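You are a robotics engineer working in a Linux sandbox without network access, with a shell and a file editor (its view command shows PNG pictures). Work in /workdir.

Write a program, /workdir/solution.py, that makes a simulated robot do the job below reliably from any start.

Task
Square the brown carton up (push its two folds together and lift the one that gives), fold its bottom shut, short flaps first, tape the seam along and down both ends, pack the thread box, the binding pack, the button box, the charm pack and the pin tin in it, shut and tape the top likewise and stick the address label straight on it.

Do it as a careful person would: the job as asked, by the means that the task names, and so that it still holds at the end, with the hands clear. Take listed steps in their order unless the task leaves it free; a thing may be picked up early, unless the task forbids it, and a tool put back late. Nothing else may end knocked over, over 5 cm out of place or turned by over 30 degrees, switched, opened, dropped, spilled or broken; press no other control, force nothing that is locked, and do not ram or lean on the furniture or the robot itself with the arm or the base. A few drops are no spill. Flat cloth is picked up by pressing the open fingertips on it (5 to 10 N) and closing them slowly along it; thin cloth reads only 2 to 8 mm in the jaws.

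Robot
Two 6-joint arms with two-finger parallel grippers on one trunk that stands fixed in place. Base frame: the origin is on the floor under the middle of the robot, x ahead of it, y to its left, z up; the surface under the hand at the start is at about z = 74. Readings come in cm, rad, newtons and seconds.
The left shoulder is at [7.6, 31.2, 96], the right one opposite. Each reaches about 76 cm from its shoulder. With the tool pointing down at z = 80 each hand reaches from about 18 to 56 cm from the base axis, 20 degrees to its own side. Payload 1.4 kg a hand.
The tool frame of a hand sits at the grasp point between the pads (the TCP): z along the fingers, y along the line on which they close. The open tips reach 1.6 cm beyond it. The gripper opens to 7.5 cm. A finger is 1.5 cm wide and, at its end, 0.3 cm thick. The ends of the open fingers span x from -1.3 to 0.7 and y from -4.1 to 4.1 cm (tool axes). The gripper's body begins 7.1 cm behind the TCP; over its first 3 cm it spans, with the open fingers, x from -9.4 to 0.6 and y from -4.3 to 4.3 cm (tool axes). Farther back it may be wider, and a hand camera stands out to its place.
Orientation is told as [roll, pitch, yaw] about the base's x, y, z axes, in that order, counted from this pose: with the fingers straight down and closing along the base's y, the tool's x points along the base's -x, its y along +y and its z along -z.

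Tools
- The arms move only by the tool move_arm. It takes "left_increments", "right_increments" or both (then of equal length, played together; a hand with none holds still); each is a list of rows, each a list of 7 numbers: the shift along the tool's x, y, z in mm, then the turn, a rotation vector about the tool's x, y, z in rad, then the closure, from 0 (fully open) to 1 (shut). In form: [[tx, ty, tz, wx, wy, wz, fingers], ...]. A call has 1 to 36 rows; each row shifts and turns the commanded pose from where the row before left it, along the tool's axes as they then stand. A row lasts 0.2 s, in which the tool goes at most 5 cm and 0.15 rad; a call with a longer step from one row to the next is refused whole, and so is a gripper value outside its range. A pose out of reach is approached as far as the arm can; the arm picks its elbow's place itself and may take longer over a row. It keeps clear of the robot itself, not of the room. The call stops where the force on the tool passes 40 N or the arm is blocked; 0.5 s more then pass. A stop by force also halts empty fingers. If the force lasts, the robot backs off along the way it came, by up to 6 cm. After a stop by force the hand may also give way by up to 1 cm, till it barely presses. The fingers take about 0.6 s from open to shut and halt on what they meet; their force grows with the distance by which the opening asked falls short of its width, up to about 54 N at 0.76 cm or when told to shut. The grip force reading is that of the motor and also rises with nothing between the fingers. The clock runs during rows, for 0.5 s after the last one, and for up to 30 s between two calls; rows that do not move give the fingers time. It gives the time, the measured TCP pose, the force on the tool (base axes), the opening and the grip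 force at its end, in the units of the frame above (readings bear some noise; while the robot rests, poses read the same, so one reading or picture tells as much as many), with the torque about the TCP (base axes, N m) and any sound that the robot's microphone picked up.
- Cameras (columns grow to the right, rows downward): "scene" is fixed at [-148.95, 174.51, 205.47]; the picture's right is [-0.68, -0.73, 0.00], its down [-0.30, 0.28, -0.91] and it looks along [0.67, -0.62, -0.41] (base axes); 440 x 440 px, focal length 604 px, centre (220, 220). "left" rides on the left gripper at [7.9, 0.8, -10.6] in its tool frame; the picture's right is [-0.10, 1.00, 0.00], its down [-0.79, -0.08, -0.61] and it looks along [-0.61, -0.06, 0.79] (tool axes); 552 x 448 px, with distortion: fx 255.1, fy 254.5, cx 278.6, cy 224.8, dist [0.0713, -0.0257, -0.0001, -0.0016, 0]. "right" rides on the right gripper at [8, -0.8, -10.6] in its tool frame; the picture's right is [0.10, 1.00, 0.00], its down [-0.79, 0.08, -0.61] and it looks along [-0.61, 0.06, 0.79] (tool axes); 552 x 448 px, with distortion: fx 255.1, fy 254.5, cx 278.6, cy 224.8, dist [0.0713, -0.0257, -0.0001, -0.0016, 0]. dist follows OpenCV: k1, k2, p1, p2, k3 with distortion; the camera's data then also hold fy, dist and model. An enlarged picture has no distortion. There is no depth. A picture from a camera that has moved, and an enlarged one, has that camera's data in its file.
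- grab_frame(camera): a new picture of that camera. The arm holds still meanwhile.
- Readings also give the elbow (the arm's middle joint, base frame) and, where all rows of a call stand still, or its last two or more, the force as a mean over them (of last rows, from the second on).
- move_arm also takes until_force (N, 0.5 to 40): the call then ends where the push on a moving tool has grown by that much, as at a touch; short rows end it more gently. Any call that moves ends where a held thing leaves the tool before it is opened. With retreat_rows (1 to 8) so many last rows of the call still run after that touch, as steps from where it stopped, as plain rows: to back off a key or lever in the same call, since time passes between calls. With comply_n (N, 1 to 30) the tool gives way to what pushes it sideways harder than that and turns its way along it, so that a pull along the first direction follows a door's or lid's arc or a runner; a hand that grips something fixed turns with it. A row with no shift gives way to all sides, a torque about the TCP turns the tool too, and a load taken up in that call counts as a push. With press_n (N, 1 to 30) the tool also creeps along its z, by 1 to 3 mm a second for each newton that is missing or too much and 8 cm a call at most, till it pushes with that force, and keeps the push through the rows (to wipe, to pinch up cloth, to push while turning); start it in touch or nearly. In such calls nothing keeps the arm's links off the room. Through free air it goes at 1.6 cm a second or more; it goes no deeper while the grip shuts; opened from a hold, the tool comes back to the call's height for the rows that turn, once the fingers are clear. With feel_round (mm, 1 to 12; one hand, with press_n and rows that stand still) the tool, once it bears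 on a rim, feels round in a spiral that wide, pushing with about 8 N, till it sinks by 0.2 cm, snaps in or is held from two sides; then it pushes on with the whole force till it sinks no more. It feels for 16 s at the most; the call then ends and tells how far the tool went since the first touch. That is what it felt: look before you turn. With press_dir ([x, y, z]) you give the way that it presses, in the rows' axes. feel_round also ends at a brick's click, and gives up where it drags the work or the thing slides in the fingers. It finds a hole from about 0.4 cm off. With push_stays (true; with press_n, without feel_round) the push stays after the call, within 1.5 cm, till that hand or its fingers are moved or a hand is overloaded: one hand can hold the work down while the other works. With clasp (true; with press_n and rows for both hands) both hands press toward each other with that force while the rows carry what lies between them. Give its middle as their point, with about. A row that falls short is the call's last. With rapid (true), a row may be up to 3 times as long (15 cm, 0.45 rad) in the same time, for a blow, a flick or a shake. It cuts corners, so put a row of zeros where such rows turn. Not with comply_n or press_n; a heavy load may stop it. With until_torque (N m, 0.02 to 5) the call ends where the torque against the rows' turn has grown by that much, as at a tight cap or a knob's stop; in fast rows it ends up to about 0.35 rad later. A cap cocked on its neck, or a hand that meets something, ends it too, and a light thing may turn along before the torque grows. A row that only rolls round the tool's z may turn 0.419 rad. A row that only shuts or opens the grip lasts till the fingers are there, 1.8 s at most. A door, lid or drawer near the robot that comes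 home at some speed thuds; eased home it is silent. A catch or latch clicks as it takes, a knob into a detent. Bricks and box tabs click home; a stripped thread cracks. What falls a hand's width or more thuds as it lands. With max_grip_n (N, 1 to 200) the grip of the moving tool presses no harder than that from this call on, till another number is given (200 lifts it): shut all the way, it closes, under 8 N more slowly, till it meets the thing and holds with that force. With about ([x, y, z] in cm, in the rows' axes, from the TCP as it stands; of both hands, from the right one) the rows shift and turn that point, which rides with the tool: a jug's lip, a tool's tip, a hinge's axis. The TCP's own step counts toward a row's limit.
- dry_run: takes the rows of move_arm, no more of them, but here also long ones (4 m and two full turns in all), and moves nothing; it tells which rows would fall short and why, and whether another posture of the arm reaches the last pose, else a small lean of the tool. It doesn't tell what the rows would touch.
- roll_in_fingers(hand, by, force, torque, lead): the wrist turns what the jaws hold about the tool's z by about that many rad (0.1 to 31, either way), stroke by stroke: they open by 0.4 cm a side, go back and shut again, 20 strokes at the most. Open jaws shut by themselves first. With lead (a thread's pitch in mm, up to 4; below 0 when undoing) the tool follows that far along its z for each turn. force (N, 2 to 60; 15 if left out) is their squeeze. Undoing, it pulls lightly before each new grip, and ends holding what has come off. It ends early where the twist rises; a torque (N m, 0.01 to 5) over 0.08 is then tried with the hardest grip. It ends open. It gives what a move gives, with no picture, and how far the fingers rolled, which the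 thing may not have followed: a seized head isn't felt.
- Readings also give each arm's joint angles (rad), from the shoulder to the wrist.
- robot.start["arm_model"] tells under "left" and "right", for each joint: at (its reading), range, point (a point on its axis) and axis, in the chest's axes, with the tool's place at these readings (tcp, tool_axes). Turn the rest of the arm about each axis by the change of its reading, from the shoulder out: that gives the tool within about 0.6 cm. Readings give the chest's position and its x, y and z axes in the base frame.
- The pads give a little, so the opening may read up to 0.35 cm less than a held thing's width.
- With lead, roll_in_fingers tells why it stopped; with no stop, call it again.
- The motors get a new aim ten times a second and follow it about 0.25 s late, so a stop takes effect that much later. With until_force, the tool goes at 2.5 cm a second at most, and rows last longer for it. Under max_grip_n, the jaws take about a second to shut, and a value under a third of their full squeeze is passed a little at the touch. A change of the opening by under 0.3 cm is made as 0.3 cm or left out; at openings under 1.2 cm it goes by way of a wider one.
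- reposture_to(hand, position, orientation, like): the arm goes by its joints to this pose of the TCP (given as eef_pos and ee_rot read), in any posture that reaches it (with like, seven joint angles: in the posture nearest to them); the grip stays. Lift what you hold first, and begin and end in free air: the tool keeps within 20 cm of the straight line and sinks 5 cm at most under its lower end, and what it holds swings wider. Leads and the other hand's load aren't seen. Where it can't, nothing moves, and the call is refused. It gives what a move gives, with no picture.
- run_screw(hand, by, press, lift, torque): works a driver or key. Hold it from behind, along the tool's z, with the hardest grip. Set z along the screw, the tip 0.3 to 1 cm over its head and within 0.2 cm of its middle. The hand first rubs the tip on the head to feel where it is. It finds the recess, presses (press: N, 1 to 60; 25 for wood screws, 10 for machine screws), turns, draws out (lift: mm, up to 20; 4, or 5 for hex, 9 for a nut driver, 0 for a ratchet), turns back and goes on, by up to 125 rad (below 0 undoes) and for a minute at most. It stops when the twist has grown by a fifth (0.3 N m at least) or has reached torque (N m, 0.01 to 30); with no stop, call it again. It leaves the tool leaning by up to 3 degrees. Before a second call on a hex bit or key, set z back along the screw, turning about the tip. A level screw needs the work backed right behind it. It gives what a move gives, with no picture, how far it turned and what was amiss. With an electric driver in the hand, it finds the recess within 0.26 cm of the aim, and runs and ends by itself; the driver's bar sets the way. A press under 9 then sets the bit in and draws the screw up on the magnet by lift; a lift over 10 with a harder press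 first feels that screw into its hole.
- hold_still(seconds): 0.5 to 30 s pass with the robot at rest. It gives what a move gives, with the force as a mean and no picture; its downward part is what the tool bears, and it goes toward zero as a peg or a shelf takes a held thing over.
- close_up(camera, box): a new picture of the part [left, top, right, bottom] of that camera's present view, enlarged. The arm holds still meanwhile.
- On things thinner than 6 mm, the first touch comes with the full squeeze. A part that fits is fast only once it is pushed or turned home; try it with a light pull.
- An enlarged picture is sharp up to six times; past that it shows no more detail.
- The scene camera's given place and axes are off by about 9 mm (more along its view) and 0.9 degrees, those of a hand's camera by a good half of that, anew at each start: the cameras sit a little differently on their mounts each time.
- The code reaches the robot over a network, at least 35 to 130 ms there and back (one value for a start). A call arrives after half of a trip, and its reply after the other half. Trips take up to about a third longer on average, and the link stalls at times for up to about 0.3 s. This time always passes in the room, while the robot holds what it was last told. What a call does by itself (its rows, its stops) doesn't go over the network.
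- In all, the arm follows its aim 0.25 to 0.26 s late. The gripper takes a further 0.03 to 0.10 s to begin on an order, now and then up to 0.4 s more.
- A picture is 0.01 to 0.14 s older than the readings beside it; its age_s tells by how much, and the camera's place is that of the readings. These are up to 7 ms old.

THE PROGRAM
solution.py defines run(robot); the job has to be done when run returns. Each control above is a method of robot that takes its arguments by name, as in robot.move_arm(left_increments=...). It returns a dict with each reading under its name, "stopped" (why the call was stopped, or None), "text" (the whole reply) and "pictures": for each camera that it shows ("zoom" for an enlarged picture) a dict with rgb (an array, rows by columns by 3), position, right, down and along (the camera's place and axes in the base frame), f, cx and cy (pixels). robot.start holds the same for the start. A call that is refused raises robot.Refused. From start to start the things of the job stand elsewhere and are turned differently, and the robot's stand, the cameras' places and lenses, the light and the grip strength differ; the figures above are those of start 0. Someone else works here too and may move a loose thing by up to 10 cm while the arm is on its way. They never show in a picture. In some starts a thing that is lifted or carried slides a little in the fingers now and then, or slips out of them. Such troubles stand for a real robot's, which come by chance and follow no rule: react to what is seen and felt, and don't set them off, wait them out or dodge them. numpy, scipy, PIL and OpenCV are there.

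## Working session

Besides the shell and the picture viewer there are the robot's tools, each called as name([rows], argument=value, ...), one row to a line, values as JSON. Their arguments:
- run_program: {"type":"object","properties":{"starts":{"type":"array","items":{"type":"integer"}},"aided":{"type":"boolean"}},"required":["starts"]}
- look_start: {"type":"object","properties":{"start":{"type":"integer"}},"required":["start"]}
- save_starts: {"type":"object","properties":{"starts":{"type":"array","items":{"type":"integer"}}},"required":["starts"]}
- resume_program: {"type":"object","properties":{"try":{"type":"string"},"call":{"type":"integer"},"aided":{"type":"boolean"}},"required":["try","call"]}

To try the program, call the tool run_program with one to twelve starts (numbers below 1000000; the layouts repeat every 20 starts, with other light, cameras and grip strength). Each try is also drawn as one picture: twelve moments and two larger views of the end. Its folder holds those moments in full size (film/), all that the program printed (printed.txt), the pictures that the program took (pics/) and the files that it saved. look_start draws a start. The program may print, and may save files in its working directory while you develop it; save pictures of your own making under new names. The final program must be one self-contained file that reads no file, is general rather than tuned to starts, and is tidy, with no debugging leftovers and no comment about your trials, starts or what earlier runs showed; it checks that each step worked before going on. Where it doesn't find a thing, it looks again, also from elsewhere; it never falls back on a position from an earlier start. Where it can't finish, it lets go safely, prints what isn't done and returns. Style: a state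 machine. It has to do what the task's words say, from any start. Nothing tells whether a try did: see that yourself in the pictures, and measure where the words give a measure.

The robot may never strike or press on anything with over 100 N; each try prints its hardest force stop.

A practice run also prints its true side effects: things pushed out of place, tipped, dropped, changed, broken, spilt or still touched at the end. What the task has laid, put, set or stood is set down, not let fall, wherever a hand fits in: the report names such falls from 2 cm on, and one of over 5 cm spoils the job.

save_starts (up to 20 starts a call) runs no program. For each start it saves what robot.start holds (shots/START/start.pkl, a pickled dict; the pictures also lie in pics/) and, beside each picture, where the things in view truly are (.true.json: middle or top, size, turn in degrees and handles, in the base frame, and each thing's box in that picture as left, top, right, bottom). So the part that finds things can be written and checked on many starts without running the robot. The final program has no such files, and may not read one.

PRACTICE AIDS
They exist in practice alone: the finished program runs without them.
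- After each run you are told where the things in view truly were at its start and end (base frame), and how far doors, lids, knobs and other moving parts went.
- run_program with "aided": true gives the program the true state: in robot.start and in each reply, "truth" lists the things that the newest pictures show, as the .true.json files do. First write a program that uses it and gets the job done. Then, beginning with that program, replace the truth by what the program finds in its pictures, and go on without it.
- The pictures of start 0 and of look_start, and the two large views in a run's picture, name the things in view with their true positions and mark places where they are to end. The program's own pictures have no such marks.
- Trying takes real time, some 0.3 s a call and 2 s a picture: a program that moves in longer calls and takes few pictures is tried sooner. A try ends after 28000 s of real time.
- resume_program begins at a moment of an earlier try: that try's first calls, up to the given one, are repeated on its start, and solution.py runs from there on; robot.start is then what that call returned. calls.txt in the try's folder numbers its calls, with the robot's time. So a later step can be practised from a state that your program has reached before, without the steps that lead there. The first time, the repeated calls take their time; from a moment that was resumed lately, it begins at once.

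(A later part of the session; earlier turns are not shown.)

```bash
cd /workdir && cat src/10_base.py src/20_arm.py src/25_space.py src/40_rig.py
```

```text
"""Squares up a flat carton, tapes its bottom, packs it, tapes its top and labels it.

Lengths are in cm, forces in N, angles in degrees where a name says so and else in rad.
Poses are 4 x 4 matrices in the base frame.
"""
import re
from collections import Counter, namedtuple
from dataclasses import dataclass
from functools import cached_property, lru_cache
from itertools import product

import cv2
import numpy as np
from scipy import ndimage
from scipy.optimize import least_squares
from scipy.spatial.distance import cdist
from scipy.spatial.transform import Rotation

TABLE = 74.0                       # height of the mat
SQUARE = 2.54                      # side of a square of the mat's grid
X, Y, Z = np.eye(3)
DOWN = np.diag([-1.0, 1.0, -1.0])  # tool axes with the fingers straight down
JAW = 7.5                          # widest opening
TIP = 1.6                          # how far the fingertips reach beyond the TCP
FINGERTIP = np.array([-0.3, 0.0, TIP])


class Trouble(Exception):
    """A step did not come out as it should."""


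# ---------------------------------------------------------------- geometry

def unit(v):
    v = np.asarray(v, float)
    return v / np.linalg.norm(v, axis=-1, keepdims=True)


def turn(vector):
    """Rotation matrix of a rotation vector."""
    return cv2.Rodrigues(np.asarray(vector, float))[0]


def turn_vector(matrix):
    return Rotation.from_matrix(matrix).as_rotvec()


def about(axis, degrees):
    return turn(np.asarray(axis, float) * np.radians(degrees))


def pose(position=(0, 0, 0), axes=np.eye(3)):
    matrix = np.eye(4)
    matrix[:3, :3] = axes
    matrix[:3, 3] = position
    return matrix


def inverse(matrix):
    return pose(-matrix[:3, :3].T @ matrix[:3, 3], matrix[:3, :3].T)


def apply(matrix, points):
    return np.asarray(points, float) @ matrix[:3, :3].T + matrix[:3, 3]


def shifted(matrix, offset):
    return pose(matrix[:3, 3] + offset, matrix[:3, :3])


def mix(a, b, share):
    return np.asarray(a, float) * (1 - share) + np.asarray(b, float) * share


def between(a, b, share, point=(0, 0, 0)):
    """The pose that lies a share of the way from a to b, if one of its points goes straight."""
    rotation = a[:3, :3] @ turn(share * turn_vector(a[:3, :3].T @ b[:3, :3]))
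    return tool_at(mix(apply(a, point), apply(b, point), share), rotation, point)


def gap(a, b):
    """Distance and angle between two poses."""
    return (np.linalg.norm(a[:3, 3] - b[:3, 3]),
            np.linalg.norm(turn_vector(a[:3, :3].T @ b[:3, :3])))


def flat_pose(x, y, z, yaw):
    return pose((x, y, z), about(Z, yaw))


def heading(matrix):
    """Direction of a pose's x axis in degrees."""
    return np.degrees(np.arctan2(matrix[1, 0], matrix[0, 0]))


def wrap(value, period=360.0):
    return (value + period / 2) % period - period / 2


def hand_axes(yaw=0.0, pitch=0.0, roll=0.0):
    """Fingers down, leant to the left by roll and forward by pitch, then turned by yaw."""
    return about(Z, yaw) @ about(Y, -pitch) @ about(X, roll) @ DOWN


def tool_at(point, axes, tool_point=(0, 0, 0)):
    """The tool pose that brings a point of the tool to a point of the room."""
    return pose(np.asarray(point, float) - axes @ np.asarray(tool_point, float), axes)


def nearest_rotation(matrix):
    u, _, vt = np.linalg.svd(matrix)
    return u @ vt


# ---------------------------------------------------------------- one arm

JOINTS = [0, 1, 3, 4, 5, 6]                                 # the readings that are real joints
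STIFFNESS = np.array([80.0, 80.0, 80.0, 10.0, 10.0, 10.0])  # of the motors, N m / rad
FLEX = np.radians([0.0, 0.05, 0.1, 0.35, 0.5, 0.0])         # bending that no reading shows, per N m
GRIP_FLEX = np.radians([0.0, 0.0, 0.0, 0.0, 0.0, 1.5])      # and that of the fingers under a load
LINK_MASS = np.array([0.3, 1.3, 0.9, 0.4, 0.4, 0.65])
UPPER_ARM, FOREARM, FOREARM_KINK, WRIST = 26.4, 25.22, 0.2402, 7.39
LEAST_BEND = 0.25                                           # keeps the elbow short of straight
WRIST_TO_TCP = np.array([4.4, 0.0, 16.66])
SEAT_LEAN = np.radians([0.0, -1.0, 0.0])                    # of an arm's seat on the stand


class Arm:
    """Kinematics of one arm, with the errors of its joint readings, its camera's mount and its seat.

    read and command are in the robot's own coordinates; all other poses are true ones.
    """

    def __init__(self, name, start):
        model = start["arm_model"][name]
        chest = np.array(start["chest position"], float)
        self.name = name
        self.side = 1 if name == "left" else -1
        self.home_angles = np.array(model["at"])[JOINTS]
        self.limits = np.array(model["range"])[JOINTS]
        self.limits[2, 0] = FOREARM_KINK + LEAST_BEND
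        self.points = np.array(model["point"])[JOINTS] + chest
        self.axes = unit(np.array(model["axis"])[JOINTS])
        self.home = pose(np.array(model["tcp"]) + chest, nearest_rotation(np.array(model["tool_axes"]).T))
        self.base = np.array([*self.points[0, :2], self.points[1, 2]])
        self.adjust(np.zeros(18))
        self.mat_colour = None
        self.hold(None)
        self.push, self.point = np.zeros(3), FINGERTIP
        self.take(start)
        self.command, self.sure = self.read, True
        self.goal = self.now()
        self.closure = float(np.clip(1 - self.opening / JAW, 0, 1))

    def adjust(self, errors):
        self.errors, self.offsets, self.mount = errors, errors[:6], errors[6:12]
        self.seat = tool_at(self.base + errors[15:], turn(SEAT_LEAN + errors[12:15]), self.base)

    def hold(self, name, cargo=np.zeros((0, 4)), load=None, grip=None):
        """Notes what the hand carries: spheres that cover it and its weight and centre, in the tool's frame,
        and the tool's pose in the thing's frame."""
        self.holding, self.cargo, self.load, self.grip = name, cargo, load, grip
        self.flex = FLEX + (GRIP_FLEX if load else 0)

    def take(self, reply):
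        name = self.name
        self.angles = np.array(reply[name + "_joint angles"])[JOINTS]
        axes = Rotation.from_euler("xyz", reply[name + "_ee_rot"]).as_matrix() @ DOWN
        self.read = pose(reply[name + "_eef_pos"], axes)
        self.opening = reply[name + "_opening"]
        self.force = np.array(reply.get(name + "_mean force", reply[name + "_wrist_force"]))

    def chain(self, angles):
        """Tool pose, and a point and the direction of each joint's axis."""
        moved = self.seat
        points, axes = [], []
        for point, axis, change in zip(self.points, self.axes, angles - self.home_angles):
            points.append(apply(moved, point))
            axes.append(moved[:3, :3] @ axis)
            rotation = turn(axis * change)
            moved = moved @ pose(point - rotation @ point, rotation)
        return moved @ self.home, np.array(points), np.array(axes)

    def solve(self, tool):
        """Joint angles for a tool pose, and their least distance from a limit (below 0: out of reach)."""
        tool = inverse(self.seat) @ tool
        wrist = apply(tool, -WRIST_TO_TCP) - self.base
        azimuth = np.arctan2(wrist[1], wrist[0])
        axes = turn(-azimuth * Z) @ tool[:3, :3]
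        lean = np.arcsin(np.clip(axes[1, 2], -1, 1))
        dip = wrap(np.arctan2(axes[0, 2], axes[2, 2]) - 2.4, 2 * np.pi) + 2.4
        out = np.hypot(wrist[0], wrist[1]) - 2.0 - WRIST * np.sin(dip)
        up = wrist[2] - WRIST * np.cos(dip)
        cosine = (out ** 2 + up ** 2 - UPPER_ARM ** 2 - FOREARM ** 2) / (2 * UPPER_ARM * FOREARM)
        bend = np.arccos(np.clip(cosine, -1, np.cos(LEAST_BEND)))
        shoulder = np.arctan2(out, up) - np.arctan2(FOREARM * np.sin(bend), UPPER_ARM + FOREARM * np.cos(bend))
        elbow = bend + FOREARM_KINK
        rest = (turn((dip - np.pi) * Y) @ turn(lean * X) @ DOWN).T @ axes
        angles = np.array([-self.side * azimuth, shoulder, elbow, dip - shoulder - elbow,
                           np.pi / 2 + self.side * lean, -self.side * np.arctan2(rest[1, 0], rest[0, 0])])
        angles[2] -= max(cosine - np.cos(LEAST_BEND), 0) / np.sin(LEAST_BEND)
        read = angles - self.offsets
        return angles, min(np.min(read - self.limits[:, 0]), np.min(self.limits[:, 1] - read))

    def within(self, angles, margin):
        """The nearest true joint angles whose readings keep a margin from their limits."""
        return np.clip(angles - self.offsets, *(self.limits + (margin, -margin)).T) + self.offsets

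    @staticmethod
    def torques(points, axes, at, force):
        return np.einsum("ij,ij->i", axes, np.cross(at - points, force)) / 100

    def load_torques(self, tool, points, axes):
        if self.load is None:
            return np.zeros(6)
        weight, centre = self.load
        return self.torques(points, axes, apply(tool, centre), -weight * Z)

    def sag(self, tool, points, axes):
        """How far each joint bends under the arm's own weight and its load."""
        centres = [points[0], points[1:3].mean(0), points[2:4].mean(0), points[4], points[5],
                   apply(tool, (-4, 0, -8))]
        total = self.load_torques(tool, points, axes)
        for link, (mass, centre) in enumerate(zip(LINK_MASS, centres)):
            total[:link + 1] += self.torques(points, axes, centre, -9.81 * mass * Z)[:link + 1]
        return self.flex * total

    def changed(self, tool, angles, change):
        """The tool pose after a small change of the joint angles."""
        return self.chain(angles + change)[0] @ inverse(self.chain(angles)[0]) @ tool

    def now(self):
        """Where the tool truly is."""
        tool, points, axes = self.chain(self.angles)
        pushing = self.torques(points, axes, apply(tool, self.point), self.push)
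        bent = self.sag(tool, points, axes) - self.flex * pushing / 2
        return self.changed(self.seat @ self.read, self.angles, self.offsets + bent)

    def effort(self, shift):
        """The further push that would shift the working point so."""
        tool, points, axes = self.chain(self.angles)
        levers = np.cross(axes, apply(tool, self.point) - points)
        give = levers.T @ (levers * (1 / STIFFNESS + self.flex)[:, None]) / 100
        return np.linalg.solve(give, shift)

    def miss(self):
        return apply(self.goal, self.point) - apply(self.now(), self.point)

    def eased(self, tool, point, margin=0.06):
        """A pose turned about one of its points as little as keeps the joints a margin from their limits."""
        at = apply(tool, point)
        for _ in range(8):
            angles = self.solve(tool)[0]
            excess = self.within(angles, margin) - angles
            bound = np.abs(excess) > 2e-3
            if not bound.any():
                break
            tried = [self.solve(tool_at(at, turn(0.005 * axis) @ tool[:3, :3], point))[0] for axis in (X, Y, Z)]
            step = np.linalg.lstsq((tried - angles).T[bound] / 0.005, excess[bound], rcond=0.02)[0]
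            tool = tool_at(at, turn(step / max(1, np.linalg.norm(step) / 0.1)) @ tool[:3, :3], point)
        return tool

    def aim(self, tool, force, point):
        """The command under which the tool rests at a pose while one of its points pushes with a force."""
        tool = self.eased(tool, point)
        angles, room = self.solve(tool)
        if room < 0:
            raise Trouble("the %s hand cannot reach %s" % (self.name, tool[:3, 3].round(1)))
        reached, points, axes = self.chain(angles)
        pushing = self.torques(points, axes, apply(reached, point), force)
        change = (pushing - self.load_torques(reached, points, axes)) / STIFFNESS
        change += self.flex * pushing - self.sag(reached, points, axes)
        change = self.within(angles + change, 0.015) - self.offsets - angles
        return inverse(self.seat) @ self.changed(tool, angles, change)



# ---------------------------------------------------------------- room to move

def beads(start, end, radius, count):
    """A row of spheres (x, y, z, radius)."""
    return np.c_[np.linspace(start, end, count), np.full(count, radius)]


def carried(matrix, spheres):
    return np.c_[apply(matrix, spheres[:, :3]), spheres[:, 3]]


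Block = namedtuple("Block", "frame half sides")


def block(frame, size, centre=(0, 0, 0), sides=4):
    """A box or, with many sides, a drum."""
    return Block(frame @ pose(centre), np.asarray(size, float) / 2, sides)


@lru_cache(maxsize=None)
def hand_spheres(side, opening):
    rows = [beads((-4.4, 0, -12), (-4.4, 0, -17), 3.1, 3), beads((-1, 0, -13), (6, 0.6 * side, -11), 0.6, 3),
            [(8.9, 0.8 * side, -11.6, 2.1)]]
    rows += [beads((-7.8, y, -8.0), (-1.0, y, -8.0), 1.6, 3) for y in (-2.7, 0, 2.7)]
    rows += [beads((x, y, -6.8), (x, y, -8.6), 0.4, 2) for x in (-9, 0.2) for y in (-3.9, 3.9)]
    for up, front, thickness in ((0.3, -1.2, 0.3), (1.6, -2, 0.55), (3.4, -3.5, 1), (5.2, -5.4, 1.6), (7, -9.4, 2.5)):
        for sign in (-1, 1):
            y = sign * (opening / 2 + thickness - 0.3)
            rows.append(beads((0.3, y, TIP - up), (front + 0.3, y, TIP - up), 0.3, 2 + int(-front / 2.5)))
    return np.vstack(rows)


def body(arm, tool, opening):
    """Spheres that cover an arm and what it carries, or None where it cannot take the pose."""
    angles, room = arm.solve(tool)
    if room < 0.02:
        return None
    outward, across, up = (arm.seat[:3, :3] @ turn(-arm.side * angles[0] * Z)).T
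    upper, fore, ahead = (outward * np.sin(dip) + up * np.cos(dip) for dip in np.cumsum(angles[1:4]))
    back = np.cross(ahead, across)
    base = apply(arm.seat, arm.base)
    elbow = base + 2 * outward + UPPER_ARM * upper
    knuckle = apply(tool, -WRIST_TO_TCP)
    wrist = knuckle - WRIST * ahead
    hand = np.vstack([hand_spheres(arm.side, round(opening, 1)), arm.cargo])
    return np.vstack([carried(tool, hand), beads(knuckle + 4 * back, knuckle + 6.5 * back, 3.2, 2),
                      beads(wrist, wrist + 4 * back + 3 * ahead, 3.4, 2), beads(wrist - 23 * fore, wrist, 3.8, 7),
                      beads(elbow - 1.5 * across, elbow + 1.5 * across, 4.4, 2),
                      beads(elbow, (elbow + base) / 2, 4.0, 4)])


def distance_to_blocks(spheres, blocks):
    frames, halves = np.array([b.frame for b in blocks]), np.array([b.half for b in blocks])
    beyond = np.abs((spheres[None, :, :3] - frames[:, None, :3, 3]) @ frames[:, :3, :3]) - halves[:, None]
    outside = np.linalg.norm(np.maximum(beyond, 0), axis=2) + np.minimum(beyond.max(2), 0)
    return (outside - spheres[:, 3]).min()


def distance_between(a, b):
    return (cdist(a[:, :3], b[:, :3]) - a[:, 3:] - b[:, 3]).min()


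FURNITURE = [block(np.eye(4), (80, 200, 20), (63, 0, TABLE - 10)),              # table
             block(np.eye(4), (34, 80, 20), (0, 0, 76)),                        # stand that bears the arms
             block(np.eye(4), (10, 10, 80), (0, 0, 130)),                       # mast
             block(pose((66, 0, TABLE), about(Y, 20)), (20, 44, 34), (10, 0, 17))]  # instruction board

# ---------------------------------------------------------------- moving

class Way:
    """A waypoint: tool pose, opening of the jaws (None: as it is), and the push of the tool's working point."""

    def __init__(self, tool, opening=None, push=(0, 0, 0), point=FINGERTIP):
        self.tool, self.opening, self.push, self.point = tool, opening, np.asarray(push, float), point


def heard(reply):
    """The sounds that the microphone picked up during a call."""
    return set(re.findall(r"\w+", " ".join(re.findall(r"heard:(.*)", reply["text"]))))


def rest_pose(arm):
    return pose((30, 48 * arm.side, 98), hand_axes(0, 10, 0))


class Rig:
    """Both arms and the cameras, in true coordinates."""

    def __init__(self, robot):
        self.robot = robot
        self.left, self.right = self.arms = Arm("left", robot.start), Arm("right", robot.start)
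        self.calibration = Calibration(self.arms)
        self.things = {}               # the blocks that cover each thing on the table
        self.random = np.random.default_rng(0)

    def call(self, control, **arguments):
        try:
            reply = getattr(self.robot, control)(**arguments)
        except self.robot.Refused as refusal:
            raise Trouble("the robot refused: %s" % refusal) from None
        for arm in self.arms:
            arm.take(reply)
        return reply

    def rows(self, arm, ways, counts):
        """The rows that lead an arm through its waypoints, and the state after each."""
        rows, states = [], []
        command, goal, push, closure = arm.command, arm.goal, arm.push, arm.closure
        for way, count in zip(ways, counts):
            target = closure if way.opening is None else float(np.clip(1 - way.opening / JAW, 0, 1))
            for share in np.arange(1, count + 1) / count:
                tool, pushing = between(goal, way.tool, share, way.point), mix(push, way.push, share)
                aimed = arm.aim(tool, pushing, way.point)
                distance, angle = gap(command, aimed)
                if distance > 4.9 or angle > 0.148:
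                    aimed = between(command, aimed, min(4.9 / (distance + 1e-9), 0.148 / (angle + 1e-9)))
                step = inverse(command) @ aimed
                fingers = closure + share * (target - closure)
                rows.append([float(v) for v in (*step[:3, 3] * 10, *turn_vector(step[:3, :3]), fingers)])
                command = aimed
                states.append((command, tool, pushing, fingers))
            goal, push, closure = way.tool, way.push, target
        return rows, states

    def move(self, paths, speed=15.0, spin=35.0, rest=0, **options):
        """Leads the arms through their waypoints together, at so many cm and degrees a second."""
        paths = {arm: [w if isinstance(w, Way) else Way(w) for w in (p if isinstance(p, list) else [p])]
                 for arm, p in paths.items()}
        length = max(len(ways) for ways in paths.values())
        counts = np.ones(length, int)
        for arm, ways in paths.items():
            ways += [ways[-1]] * (length - len(ways) + rest)
            goal, aimed = arm.goal, arm.command
            for index, way in enumerate(ways[:length]):
                following = arm.aim(way.tool, way.push, way.point)
                distance, angle = np.maximum(gap(goal, way.tool), gap(aimed, following))
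                needed = max(distance / speed, np.degrees(angle) / spin) / 0.2
                counts[index] = max(counts[index], int(np.ceil(needed - 0.05)))
                goal, aimed = way.tool, following
        counts = [*counts, *[1] * rest]
        plans = {arm: self.rows(arm, ways, counts) for arm, ways in paths.items()}
        total = sum(counts)
        for first in range(0, total, 36):
            last = min(first + 36, total)
            rows = {arm.name + "_increments": plan[0][first:last] for arm, plan in plans.items()}
            reply = self.call("move_arm", **rows, **options)
            for arm, plan in plans.items():
                arm.command, arm.goal, arm.push, arm.closure = plan[1][last - 1]
                arm.point = paths[arm][-1].point
            short = max(map(float, re.findall(r"short by ([\d.]+) cm", reply["text"])), default=None)
            for arm in plans if reply["stopped"] or short is not None else []:
                arm.sure = False
            if reply["stopped"] or (short or 0) > 1:
                for arm in plans:
                    arm.command, arm.goal, arm.push = arm.read, arm.now(), np.zeros(3)
                raise Trouble("an arm was stopped: " + (reply["stopped"] or "out of reach"))
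        return reply

    def insist(self, steps, most=6.0, within=0.4, tries=2, level=False, **options):
        """Leads the arms through steps and pushes harder, by so many newtons at most, where they fall behind."""
        extra = {arm: np.zeros(3) for arm in self.arms}
        counted = np.array([1, 1, 0 if level else 1])
        for step in steps:
            for _ in range(tries):
                self.move({arm: Way(way.tool, way.opening, way.push + extra[arm], way.point)
                           for arm, way in step.items()}, **options)
                for arm in step:
                    more = extra[arm] + 0.8 * arm.effort(arm.miss() * counted) * counted
                    extra[arm] = more / max(1, np.linalg.norm(more) / most)
                if max(np.linalg.norm(arm.miss() * counted) for arm in step) < within:
                    break

    def other(self, arm):
        return self.right if arm is self.left else self.left

    def clearance(self, arm, tool, opening, skip=(), alone=False):
        """How far an arm at a pose stays from the room and, unless it is taken to be alone, from the other arm."""
        spheres = body(arm, tool, opening)
        if spheres is None:
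            return -10.0
        blocks = FURNITURE + [b for name, blocks in self.things.items() if name not in skip for b in blocks]
        least = distance_to_blocks(spheres, blocks)
        other = self.other(arm)
        others = None if alone else body(other, other.eased(other.goal, other.point), JAW * (1 - other.closure))
        return least if others is None else min(least, distance_between(spheres, others) - 1.0)

    def route(self, arm, goal, opening, margin=2.0):
        """Tool poses that lead an arm round everything to a goal, or None."""
        if self.clearance(arm, goal, opening) < -1.0:
            return None
        ends = [arm.goal, goal]
        start, end = (arm.within(arm.solve(tool)[0], 0.03) for tool in ends)
        rooms = [self.clearance(arm, tool, opening) for tool in ends]

        def leg(a, b):
            count = 1 + int(max(np.abs(b - a) * (20, 20, 18, 11, 9, 7)))
            tools = [arm.chain(a + (b - a) * share)[0] for share in np.arange(1, count + 1) / count]
            for index in self.random.permutation(count):
                tool = tools[index]
                near = [max(room, -1.0) - 0.4 + 0.15 * gap(tool, at)[0] for room, at in zip(rooms, ends)]
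                if self.clearance(arm, tool, opening) < min(margin, *near):
                    return None
            return tools

        def lifted(tool, spread):
            offset = self.random.normal(size=3) * spread + Z * self.random.uniform(0, 3 * spread)
            angles, room = arm.solve(shifted(tool, offset - tool[:3, 2] * self.random.uniform(0, 2 * spread)))
            return arm.within(angles, 0.1)

        direct = leg(start, end)
        if direct is not None:
            return direct[:-1] + [goal]
        trees = [[(start, [])], [(end, [])]]
        for attempt in range(240):
            tree, facing = trees[attempt % 2], trees[1 - attempt % 2]
            origin, way = tree[self.random.integers(len(tree)) if attempt % 4 > 1 else 0]
            via = lifted(arm.chain(origin)[0], 2.0 + attempt / 40)
            if attempt > 20 and attempt % 3 == 0:
                via = via + self.random.uniform(0, 0.6) * (arm.home_angles * (0, 1, 1, 1, 1, 0) - via)
            out = leg(origin, via)
            if out is None:
                continue
            tree.append((via, way + out))
            for meeting, rest in sorted(facing, key=lambda node: np.abs(node[0] - via).max())[:3]:
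                across = leg(via, meeting)
                if across is not None:
                    tools = way + out + across[:-1] + rest[::-1]
                    return (tools if attempt % 2 == 0 else tools[::-1]) + [goal]
        return None

    def travel(self, arm, way, speed):
        """Takes one arm through free air to a waypoint, if there is a way."""
        opening = JAW * (1 - arm.closure)
        arm.goal = arm.eased(arm.goal, arm.point)
        if way.opening is not None and way.opening < opening - 0.3:
            self.move({arm: Way(arm.goal, way.opening)}, rest=1)
            opening = way.opening
        tools = self.route(arm, arm.eased(way.tool, way.point), arm.opening if len(arm.cargo) else opening)
        if tools is not None:
            self.move({arm: [Way(tool) for tool in tools[:-1]] + [Way(way.tool, None, way.push, way.point)]},
                      speed=speed, spin=42)
            if way.opening is not None and way.opening > opening + 0.3:
                self.move({arm: way}, rest=1)
            if not arm.sure:
                self.renew_command(arm)
        return tools is not None

    def renew_command(self, arm):
        """After a stop it is not known exactly where an arm is told to be, so it is told anew."""
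        orientation = Rotation.from_matrix(arm.command[:3, :3] @ DOWN).as_euler("xyz")
        self.call("reposture_to", hand=arm.name, position=arm.command[:3, 3].tolist(), orientation=orientation.tolist(),
                  like=np.insert(arm.angles, 2, 0).tolist())
        arm.sure = True

    def back_off(self, arm):
        """Ends an empty hand's push and pinch, and draws it back and up as far as the arm can."""
        arm.hold(None)
        arm.goal = arm.now()
        self.move({arm: Way(arm.goal, max(arm.opening + 1, 3) if arm.opening > 0.15 else None)}, rest=2)
        for back, up in ((5, 3), (2, 4), (4, 0), (0, 2)):
            tool = shifted(arm.goal @ pose((0, 0, -back)), up * Z)
            if self.clearance(arm, tool, arm.opening) > min(self.clearance(arm, arm.goal, arm.opening), 1):
                self.move({arm: tool}, speed=6)
                break

    def go(self, goals, speed=25.0):
        """Takes the arms to their waypoints one after the other; one that is in the way steps aside."""
        waiting = {arm: way if isinstance(way, Way) else Way(way) for arm, way in goals.items()}
        aside = list(waiting)[1:]
        while waiting:
            done = next((arm for arm, way in waiting.items() if self.travel(arm, way, speed)), None)
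            if done is not None:
                del waiting[done]
            elif not aside or not self.travel(aside[0], Way(rest_pose(aside.pop())), speed):
                raise Trouble("no free way for the %s hand" % next(iter(waiting)).name)

    def grip(self, openings, **options):
        """Sets the jaws and gives them time."""
        ways = {arm: Way(arm.goal, opening, arm.push, arm.point) for arm, opening in openings.items()}
        return self.move(ways, rest=3, **options)

    def lift(self, arm):
        """Lifts what a hand has gripped, and makes sure that it has come along."""
        opening = arm.opening
        self.move({arm: shifted(arm.goal, 5.5 * Z)}, speed=7)
        if arm.opening < opening - 0.7:
            raise Trouble("the %s has slipped out" % arm.holding)

    def wait(self, seconds):
        self.call("hold_still", seconds=seconds)

    def look(self, arm):
        view = View(self.robot.grab_frame(camera=arm.name)["pictures"][arm.name])
        self.calibration.place(arm, view)
        return view
```

```bash
cd /workdir && cat src/50_carton.py src/55_sight.py src/64_pack.py src/66_label.py
```

```text
# ---------------------------------------------------------------- the carton's shape

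LENGTH, WIDTH, HEIGHT = 23.7, 16.7, 10.1   # outside of the walls
CARD, FLAP = 0.35, 8.0
SHORT_HINGE, LONG_HINGE = 4.7, 5.1         # above the middle of the walls
LID = LONG_HINGE + CARD                    # outer face of the shut flaps, with a little to spare
OUTWARD = np.array([X, -X, Y, -Y])         # the two short walls, then the two long ones
FLAT_SHEAR = 88.0
OPEN, SHUT = (0.0,) * 4, (90.0,) * 4


class Carton:
    """Place and shape of the carton.

    Its frame lies in the middle of the walls, with x along the long ones and z out of the end that is
    worked on. It lies on the long wall at +y, or stands with that end up. Shear is how far it is from
    square; flaps and under tell how far the flaps of that end and of the other one are bent inward.
    """

    def __init__(self, place, lying, shear=0.0, flaps=OPEN, under=OPEN):
        self.place, self.lying, self.shear = np.array(place, float), lying, shear
        self.flaps, self.under = np.array(flaps, float), np.array(under, float)
        self.depth = LONG_HINGE + (FLAP if self.under[2] < 45 else CARD / 2)
        height = CARD + (WIDTH / 2 - CARD) * np.cos(np.radians(shear)) if lying else self.depth
        self.frame = flat_pose(*self.place[:2], TABLE + height, self.place[2])
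        if lying:
            self.frame = self.frame @ pose(axes=about(X, -90))

    def but(self, **changes):
        now = dict(place=self.place, lying=self.lying, shear=self.shear, flaps=self.flaps, under=self.under)
        return Carton(**{**now, **changes})

    def blocks(self):
        """The four walls, the flaps that are worked on, and the other flaps."""
        slant = about(Z, -self.shear)
        walls, flaps, under = [], [], []
        for index, outward in enumerate(OUTWARD):
            short = index < 2
            normal = slant @ outward if short else outward
            middle = (outward * (LENGTH / 2 - CARD) if short else slant @ outward * (WIDTH / 2 - CARD))
            middle = middle + normal * CARD / 2
            edge = np.array([-normal[1], normal[0], 0])
            span = (WIDTH if short else LENGTH) - 2 * CARD
            walls.append(block(self.frame @ pose(middle, np.array([edge, Z, normal]).T), (span, HEIGHT, CARD)))
            for up, degrees, plates in ((1, self.flaps[index], flaps), (-1, self.under[index], under)):
                cos, sin = np.cos(np.radians(degrees)), np.sin(np.radians(degrees))
                axes = np.array([up * edge, up * cos * Z - sin * normal, cos * normal + up * sin * Z]).T
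                hinge = pose(middle + up * Z * (SHORT_HINGE if short else LONG_HINGE), axes)
                plates.append(block(self.frame @ hinge, (span - 0.3, FLAP, CARD), (0, FLAP / 2, 0)))
        return walls + flaps + under

    def near(self, place, distance, degrees):
        return np.hypot(*(self.place - place)[:2]) < distance and abs(self.place[2] - place[2]) < degrees


# ---------------------------------------------------------------- fitting shapes to pictures

WORK_AREA = ((25, -66), (65, 45))   # corners of the part of the mat where things can lie


@lru_cache(maxsize=None)
def prism(half, sides):
    """A block's faces (normal, distance) and points on its edges, each with the two faces that meet there."""
    angles = np.arange(sides) * 2 * np.pi / sides
    normals = np.vstack([np.c_[np.cos(angles), np.sin(angles), 0 * angles], Z, -Z])
    distances = np.linalg.norm(normals * half, axis=1)
    corners = np.c_[np.cos(angles + np.pi / sides), np.sin(angles + np.pi / sides), 0 * angles]
    corners *= np.array(half) / np.cos(np.pi / sides)
    spacing, up, points, faces = max(0.4, max(half) / 10), half[2] * Z, [], []
    for side, corner in enumerate(corners):
        for start, end, other in ((corner - up, corner + up, (side + 1) % sides),
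                                  (corners[side - 1] + up, corner + up, sides),
                                  (corners[side - 1] - up, corner - up, sides + 1)):
            count = int(np.linalg.norm(end - start) / spacing + 0.5)
            points += [mix(start, end, (index + 0.5) / count) for index in range(count)]
            faces += [(side, other)] * count
    return normals, distances, np.array(points), np.array(faces)


def form(solid):
    return prism(tuple(solid.half), solid.sides)


def outline(blocks):
    return np.vstack([apply(solid.frame, form(solid)[2]) for solid in blocks])


def hidden(eye, points, blocks):
    """Which points lie behind or within a block."""
    covered = np.zeros(len(points), bool)
    for solid in blocks:
        normals, distances = form(solid)[:2]
        back = inverse(solid.frame)
        start = normals @ apply(back, eye) - distances + 0.03
        rates = apply(back, points) @ normals.T - distances + 0.03 - start + 1e-9
        crossings = -start / rates
        enters, leaves = np.where(rates < 0, crossings, 0).max(1), np.where(rates > 0, crossings, 1).min(1)
        covered |= enters < leaves
    return covered


def contour(view, blocks, screens=()):
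    """Which points of the outline show as a block's border, their outward normals in the picture,
    and whether they border the whole shape."""
    borders, outward, lengthwise = [], [], []
    for solid in blocks:
        normals, distances, _, faces = form(solid)
        facing = normals @ apply(inverse(solid.frame), view.eye) > distances
        first, second = normals[faces.T] @ solid.frame[:3, :3].T
        borders.append(facing[faces[:, 0]] != facing[faces[:, 1]])
        outward.append(first + second)
        lengthwise.append(unit(np.cross(first, second)))
    points, outward, lengthwise = outline(blocks), np.vstack(outward), np.vstack(lengthwise)
    shown = np.flatnonzero(np.concatenate(borders) & (view.sample(view.clear, view.project(points)) > 0.99))
    shown = shown[~hidden(view.eye, points[shown], [*blocks, *screens])]
    points = points[shown]
    aside = unit(np.cross(points - view.eye, lengthwise[shown]))
    aside *= np.sign((aside * outward[shown]).sum(1, keepdims=True))
    pixels, beside, ahead = (view.project(points + 0.05 * step) for step in (0, aside, lengthwise[shown]))
    normals = unit((ahead - pixels)[:, ::-1] * (1, -1) + 1e-9)
    normals *= np.sign(((beside - pixels) * normals).sum(1, keepdims=True))
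    return shown, normals, ~hidden(view.eye, mix(view.eye, points + 0.3 * aside, 3), blocks)


class Sight:
    """Looks for things of certain colours in a few views."""

    STEPS = np.linspace(-3, 3, 25)

    def __init__(self, views, colours, screens=()):
        self.views, self.screens = views, screens
        self.shares = [view.share(colours) for view in views]

    def votes(self, points):
        """For each view 1 where a point shows in the colours, -1 where it does not, and 0 where it is out of sight."""
        votes = []
        for view, share in zip(self.views, self.shares):
            pixels = view.project(points)
            votes.append(view.sample(view.clear * (2 * share - 1), pixels))
        return np.array(votes)

    def search(self, blocks, centre, reach, yaws, step, count):
        """Some places (x, y, yaw) where much of a shape shows in the colours and little of the ground round it."""
        skin = []
        for solid in blocks:
            points = form(solid)[2] * (1 - np.minimum(0.5 * step / solid.half, 1))
            chosen = np.random.default_rng(0).integers(len(points), size=40 + 100 // len(blocks) ** 2)
            skin.extend(apply(solid.frame, points[chosen]))
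        skin = np.array(skin)
        angles = np.radians(np.arange(0, 360, 6))
        directions = np.c_[np.cos(angles), np.sin(angles), 0 * angles]
        foot = skin[skin[:, 2] < skin[:, 2].min() + 1.5]
        middle = foot.mean(0)
        spokes = (((foot - middle) @ directions.T).max(0) + 2 * step) / np.maximum(directions @ directions.T, 1e-3)
        ring = middle + directions * spokes.min(1, keepdims=True)
        ring[:, 2] = outline(blocks)[:, 2].min()
        points = np.vstack([skin, ring]) / step
        levels, layer = np.unique(np.round(points[:, 2]), return_inverse=True)
        low, high = np.clip([np.subtract(centre[:2], reach), np.add(centre[:2], reach)], *WORK_AREA)
        size, rim = ((high - low) / step).astype(int) + 1, int(np.linalg.norm(points[:, :2], axis=1).max()) + 2
        ticks = [start + np.arange(-rim, length + rim) * step for start, length in zip(low, size)]
        grid = np.meshgrid(levels * step, *ticks, indexing="ij")
        votes = self.votes(np.stack(grid, -1)[..., [1, 2, 0]])
        filled = votes.sum(0) / (np.abs(votes).sum(0) + 0.5)
        free = np.maximum(-votes.min(0), -filled)
        scores = []
        for yaw in yaws:
            cells = np.round(points @ about(Z, yaw).T).astype(int) + rim
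            parts = [(filled if index < len(skin) else free)[level, x:x + size[0], y:y + size[1]]
                     for index, (level, (x, y, _)) in enumerate(zip(layer, cells))]
            scores.append(sum(parts[:len(skin)]) / len(skin) + 0.3 * sum(parts[len(skin):]) / len(ring))
        scores, places = np.array(scores), []
        for _ in range(count):
            turned, x, y = np.unravel_index(scores.argmax(), scores.shape)
            places.append(np.array([low[0] + x * step, low[1] + y * step, yaws[turned]]))
            scores[max(turned - 2, 0):turned + 3, max(x - 2, 0):x + 3, max(y - 2, 0):y + 3] = -np.inf
        return places

    def filled(self, blocks):
        """How far the inside of a shape shows in the colours, from -1 to 1."""
        points = np.vstack([apply(solid.frame, 0.85 * form(solid)[2]) for solid in blocks])
        votes = self.votes(points) * [~hidden(view.eye, points, self.screens) for view in self.views]
        return votes.sum() / (np.abs(votes).sum() + 0.1 * len(points))

    def edges(self, blocks, scale, only=None):
        """For each view, the edges next to the outer outline, or to chosen points of it (True: to all)."""
        points, found = outline(blocks), []
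        for view, share in zip(self.views, self.shares):
            shown, normals, outer = contour(view, blocks, self.screens)
            used = outer if only is None else np.broadcast_to(only, len(points))[shown]
            if not used.any():
                continue
            shown, normals, outer = shown[used], normals[used], outer[used]
            pixels = view.project(points[shown])
            width = np.maximum(scale * view.focal[0] / np.linalg.norm(points[shown] - view.eye, axis=1), 1.5)
            line = pixels[:, None] + (width[:, None] * self.STEPS)[..., None] * normals[:, None]
            layers = np.dstack([view.tones, share])
            change = view.sample(layers, line + normals[:, None]) - view.sample(layers, line - normals[:, None])
            signal = 1.5 * np.linalg.norm(change[..., :3], axis=2) + outer[:, None] * np.maximum(-change[..., 3], 0)
            signal *= (view.sample(view.clear, line) > 0.99) * np.exp(-self.STEPS ** 2 / 4)
            weights = signal ** 4 + 1e-12
            targets = pixels + (weights @ self.STEPS / weights.sum(1) * width)[:, None] * normals
            found.append((view, shown, normals, targets, 1 - 1 / (1 + (signal.max(1) / 0.3) ** 2), width))
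        return found

    def match(self, blocks, scale=0.12, only=None):
        """How many points of the outline show, and the share of them that lie on edges."""
        strengths = np.concatenate([[], *(edge[4] for edge in self.edges(blocks, scale, only))])
        return len(strengths), strengths.sum() / (len(strengths) + 3)

    def fit(self, shape, values, spread, scales=(0.6, 0.4, 0.3, 0.2, 0.15, 0.1, 0.1), only=None):
        """Changes the values of a shape till its outline lies on the pictures' edges."""
        first, values, spread = np.array(values, float), np.array(values, float), np.array(spread, float)
        for scale in scales:
            nudged = np.array([outline(shape(values + 0.01 * step)) for step in (0 * spread, *np.diag(spread))])
            normal, pull = np.eye(len(values)), (first - values) / spread
            for view, shown, normals, targets, strength, width in self.edges(shape(values), scale, only):
                misses = ((targets - view.project(nudged[:, shown])) * normals).sum(2) / width
                slopes = (misses[0] - misses[1:]) / 0.01
                weighted = slopes * strength / (1 + misses[0] ** 2)
                normal, pull = normal + weighted @ slopes.T, pull + weighted @ misses[0]
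            values = values + np.linalg.solve(normal, pull) * spread
        return values


# ---------------------------------------------------------------- finding things

BROWN = {"card": 1.0, "tape": 1.0, "yellow": 0.7, "wood": 0.5}


@dataclass(eq=False)
class Thing:
    """Something that rests on a level surface: how it looks, and how high its frame lies."""
    name: str
    colours: dict
    shape: list         # the blocks that show in these colours, in its own frame
    level: float
    turns: int          # in how many ways it can be turned without a change

    def blocks(self, frame):
        return [solid._replace(frame=frame @ solid.frame) for solid in self.shape]

    def find(self, views, centre=(0, 0), reach=np.inf, screens=(), ground=0.0):
        """Its frame, or None if the views do not show it clearly."""
        def frame(place):
            return flat_pose(*place[:2], self.level + ground, place[2])

        def blocks(place):
            return self.blocks(frame(place))

        sight, hue = Sight(views, self.colours, screens), Sight(views, dict([*self.colours.items()][:1]), screens)
        radius = np.linalg.norm(outline(self.shape)[:, :2], axis=1).max()
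        step = np.clip(radius / 8, 0.5, 1)
        yaws = np.arange(0, 360 / self.turns, np.degrees(1.3 * step / radius))
        places = [sight.fit(blocks, place, (1, 1, 8 if len(yaws) > 2 else 0.01))
                  for place in sight.search(blocks((0, 0, 0)), centre, reach, yaws, step, 4)]
        places = [place for place in places if hue.filled(blocks(place)) > -0.85]
        if not places:
            return None
        place = max(places, key=lambda place: sight.match(blocks(place))[1] + 0.5 * sight.filled(blocks(place)))
        count, share = sight.match(blocks(place))
        note("   find", self.name, place, count, share, sight.filled(blocks(place)), hue.filled(blocks(place)))
        return frame(place) if count > 30 and share > 0.75 and sight.filled(blocks(place)) > 0.2 else None


def fit_carton(sight, guess, reach, turn_by):
    """The carton that is most like a guess and fits the views, and how well it does."""
    def carton(values):
        return guess.but(place=values[:3], shear=values[3], flaps=values[4:])

    def blocks(values):
        return carton(values).blocks()

    yaws = guess.place[2] + np.arange(-turn_by, turn_by + 1, 4)
    found = sight.search(guess.but(place=(0, 0, 0)).blocks(), guess.place, reach, yaws, 1.0, 2)
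    spread = (1.5, 1.5, 6, 0.02 if guess.shear > 80 else 6, *[0.01] * 4)
    fits = [sight.fit(blocks, np.r_[place, guess.shear, guess.flaps], spread, (1.2, 0.9, 0.7, 0.5, 0.35, 0.25, 0.15))
            for place in (*found, guess.place)]
    values = max(fits, key=lambda values: sight.match(blocks(values))[1])
    free_edge = np.concatenate([np.where(form(solid)[3][:, 0] == 1, index, -1) for index, solid in enumerate(guess.blocks())])
    if not guess.lying and guess.flaps[2] < 80:
        for flap in (2, 3, 0, 1):
            def merit(degrees):
                bent = blocks(np.where(np.arange(8) == 4 + flap, degrees, values))
                count, share = sight.match(bent, 0.2, free_edge == 4 + flap)
                return count * (share - 0.3) + 12 * sight.filled([bent[4 + flap]]) - 0.02 * abs(degrees - guess.flaps[flap])
            values[4 + flap] = max(np.arange(-9, 112, 4), key=merit)
        spread = (*spread[:4], 3, 3, 3, 3)
    values = sight.fit(blocks, values, spread, (0.2, 0.12, 0.1), True)
    return carton(values), sight.match(blocks(values))


# ---------------------------------------------------------------- packing

FLOOR = TABLE + 2 * CARD
RELEASE_ROLL = 14.0
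BOARD_THICKNESS = 0.6
BOARD = Thing("order board", {"wood": 1.0, "card": 0.3, "white": 0.7, "yellow": 0.5, "red": 0.5, "pink": 0.5, "blue": 0.5,
                              "green": 0.5}, [block(np.eye(4), (20, 26, BOARD_THICKNESS))], TABLE + BOARD_THICKNESS / 2, 2)


class Good(Thing):
    """One of the things to pack."""

    def __init__(self, name, colours, size, turns, slot, ahead, pitch, shove=None):
        shape = [block(np.eye(4), size, sides=max(turns, 4))]
        super().__init__(name, {**colours, "white": 0.75}, shape, TABLE + size[2] / 2, turns)
        self.size = size
        self.slot = slot      # where it is set down: x and y in the carton's frame, and height over its floor
        self.ahead = ahead    # how far from its middle the fingertips take it
        self.pitch = pitch    # the hand's lean, with which it fits between the flaps there
        self.shove = shove    # where its far end is pushed to, to make room

    def grip(self):
        """The tool's pose in its frame."""
        height = 0.45 * (1 + np.sin(np.radians(self.pitch))) - self.size[2] / 2
        return tool_at((self.ahead, 0, height), hand_axes(0, self.pitch, 0), FINGERTIP)

    def spheres(self):
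        half = np.array(self.size) / 2 - 1
        return np.array([(*(half * (a, b, -1)), 1) for a in (-1, 0, 1) for b in (-1, 1)])


GOODS = (Good("thread box", {"blue": 1}, (9.2, 5.0, 3.1), 2, (-0.2, 3.3, 0), 3.6, 16, -2.4),
         Good("binding pack", {"green": 1, "light green": 1}, (9.5, 4.5, 2.0), 2, (0.0, -3.3, 0), 3.8, 16, -2.4),
         Good("button box", {"yellow": 1}, (6.8, 4.2, 2.6), 2, (-7.4, -3.3, 0), -0.9, 34),
         Good("charm pack", {"pink": 1, "red": 0.6, "yellow": 0.5}, (5.6, 5.6, 2.4), 4, (-1.2, -3.0, 2.0), 2.2, 16),
         Good("pin tin", {"red": 1, "pink": 0.8}, (5.4, 5.4, 2.3), 24, (-7.2, 3.1, 0), -0.3, 35))
ENTRY = ((22, 40, -5, 0), (18.5, 34, -5.3, 0), (12.5, 28, -6, 0), (10, 27, -5.9, 0), (7.5, 27, -5.5, 0.3))


def best_grasp(rig, good, frame):
    """The tool pose that takes a thing with most room to spare."""
    hand, options = rig.left, []
    for spin, lean in product(np.arange(good.turns) * 360 / good.turns, (0, 8, -8, 16, -16)):
        tool = frame @ pose(axes=about(Z, spin) @ about(X, lean)) @ good.grip()
        tool = shifted(tool, 2.4 * abs(np.sin(np.radians(lean))) * Z)
        reach = min(hand.solve(shifted(tool, rise * Z))[1] for rise in (0, 7))
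        if reach > 0.03:
            room = rig.clearance(hand, shifted(tool, 0.8 * Z), JAW, skip=(good.name, BOARD.name))
            options.append((min(room, 0.8) + 4 * min(reach, 0.25) - 0.03 * abs(lean) - 0.002 * abs(wrap(heading(tool) - 90)),
                            room, tool))
    if not options or max(options, key=lambda option: option[0])[1] < -0.3:
        raise Trouble("the hand cannot get at the " + good.name)
    return max(options, key=lambda option: option[0])[2]


def take_good(rig, good, tool):
    hand = rig.left
    rig.move({hand: tool}, speed=7, rest=1)
    if hand.miss()[2] < -0.7:
        raise Trouble("a finger landed on the " + good.name)
    rig.grip({hand: 0}, max_grip_n=30)
    note(good.name, hand.opening)
    if abs(hand.opening - good.size[1]) > 0.5:
        raise Trouble("the hand missed the " + good.name)
    del rig.things[good.name]
    hand.hold(good.name, carried(inverse(good.grip()), good.spheres()))
    rig.lift(hand)


def put_good(rig, good, carton):
    """Threads the hand in between the flaps, sets the thing down in its slot, and pushes it on if it has to."""
    hand, frame = rig.left, carton.frame
    floor, roll = FLOOR - frame[2, 3], RELEASE_ROLL * np.sign(good.slot[1])

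    def inside(height, pitch, along, aside, opening=None):
        axes = frame[:3, :3] @ about(X, roll * aside) @ hand_axes(180, pitch, 0)
        return touch(frame, (along, aside * good.slot[1], floor + height), axes, opening=opening)

    def behind(height, along, aside=1.0, opening=None):
        pitch = np.interp(along, (-8.2, -7.2, -6.45, -5.2, -3.75), (42, 38, 33, 25, 16))
        return inside(height, pitch, along, aside, opening)

    rise = good.slot[2] + good.size[2] / 2 + good.size[1] / 2 * np.sin(np.radians(RELEASE_ROLL))
    down = frame @ pose((*good.slot[:2], floor + rise), about(X, roll) @ about(Z, 180)) @ good.grip()
    above = shifted(down, (3.6 - good.slot[2]) * Z)
    rig.go({hand: inside(*ENTRY[0])})
    rig.move({hand: [inside(*step) for step in ENTRY[1:]] + [above]}, speed=8, spin=25, rest=1)
    rig.move({hand: down}, speed=5, rest=1)
    note("down", hand.miss(), hand.opening)
    hand.hold(None)
    rig.grip({hand: good.size[1] + 0.9})
    if good.shove is not None:
        height = good.size[2] - 1.2
        rig.move({hand: [above, behind(height + 2.4, -6, 0.9, 3.5), behind(height + 2.4, -8, 0.9, 2)]}, speed=7)
        rig.move({hand: behind(height, -8)}, speed=5)
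        rig.move({hand: [behind(height, along) for along in (-6, good.shove - 1.4)]}, speed=4, rest=1)
        above = shifted(hand.goal, 2.5 * Z)
    rig.move({hand: [above] + [inside(*step, 3.5) for step in ENTRY[::-1]]}, speed=10, spin=25)


# ---------------------------------------------------------------- the label

# Its frame lies in its middle, with x pointing away from the end that overhangs the feeder.
LABEL_LENGTH = 11.4
LABEL = Thing("address label", {"white": 1.0}, [block(np.eye(4), (11.6, 7.7, 0.02))], TABLE + 7.5, 2)
LABEL_PINCH = -4.3
LABEL_ON_CARTON = flat_pose(0, 3.9, LONG_HINGE + CARD / 2, 180)   # beside the seam


def feeder_blocks(frame):
    return [block(frame, (11.8, 12, 7.5), (2.6, 0, -3.8))]


def pinch(frame, swing, along=LABEL_PINCH, rise=0.0, back=0.0):
    """The tool's pose with one finger under the label and one over it; the arm is swung aside by so many degrees."""
    axes = about(Z, swing) @ about(Y, 22) @ np.array([-Y, -Z, X]).T
    return frame @ tool_at((along, 0, rise) - back * about(Z, swing) @ X, axes, FINGERTIP)


def take_label(rig, frame):
    """Pinches the label's free end and peels it off; returns the swing of the grip."""
    hand = rig.right

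    def room(swing):
        return min(min(rig.clearance(hand, pinch(frame, swing, back=back), 3, skip=(LABEL.name,)), 2.0) for back in (0, 4))

    swing = max((0, 6, -6, 12, -12, 18), key=room)
    rig.go({hand: Way(pinch(frame, swing, back=4.2), 3)})
    rig.move({hand: pinch(frame, swing)}, speed=4, rest=1)
    rig.grip({hand: 0})
    rig.move({hand: [pinch(frame, swing, rise=9), pinch(frame, swing, rise=12, back=1.5)]}, speed=4)
    note("label", swing, hand.opening)
    hand.hold("label", np.vstack([beads((x, 0, 2), (x, 2.5, 11.5), 1, 5) for x in (-3.3, -0.3, 2.7)]))
    return swing


def on_label(frame, x, y, rise, force=0.0):
    return touch(frame, (x, y, rise), frame[:3, :3] @ hand_axes(80, -13, -18), -force * Z, 0)


def lay_label(rig, frame, swing):
    """Sets the label's far end down first, and lets go of the near end while the left hand holds it."""
    left, right = rig.arms
    free = LABEL_LENGTH / 2 - LABEL_PINCH + 0.25

    def held(degrees):
        return pinch(frame, swing, LABEL_LENGTH / 2 - free * np.cos(np.radians(degrees)), free * np.sin(np.radians(degrees)))

    rig.go({right: shifted(held(35), 4 * Z)}, speed=12)
    for degrees in (35, 25, 12, 3.5):
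        rig.move({right: held(degrees)}, speed=3, rest=1)
    right.hold(None)
    rig.go({left: on_label(frame, 2, 0, 3)})
    rig.move({left: [on_label(frame, 2, 0, 0.3), on_label(frame, 2, 0, 0.3, 10)]}, speed=4)
    rig.move({right: Way(held(4), 1.2)}, rest=2)
    rig.move({right: [pinch(frame, swing, rise=1, back=1), pinch(frame, swing, rise=1, back=5)]}, speed=3)
    rig.move({right: pinch(frame, swing, rise=5, back=8)})
    lift_off(rig, [left])
    rig.go({arm: rest_pose(arm) for arm in rig.arms})


def press_label(rig, frame):
    """Dabs the label down all over; rubbing it would drag the carton along."""
    spots = [(x, y * (-1) ** row) for row, x in enumerate(np.linspace(4.7, -4.7, 6)) for y in (-2.5, 0, 2.5)]
    rig.go({rig.left: on_label(frame, *spots[0], 3)})
    rig.move({rig.left: [on_label(frame, *spot, rise, force) for spot in spots
                         for rise, force in ((1.3, 0), (0.3, 8), (0.3, 8), (1.3, 0))]}, speed=6)
    lift_off(rig, [rig.left])
```

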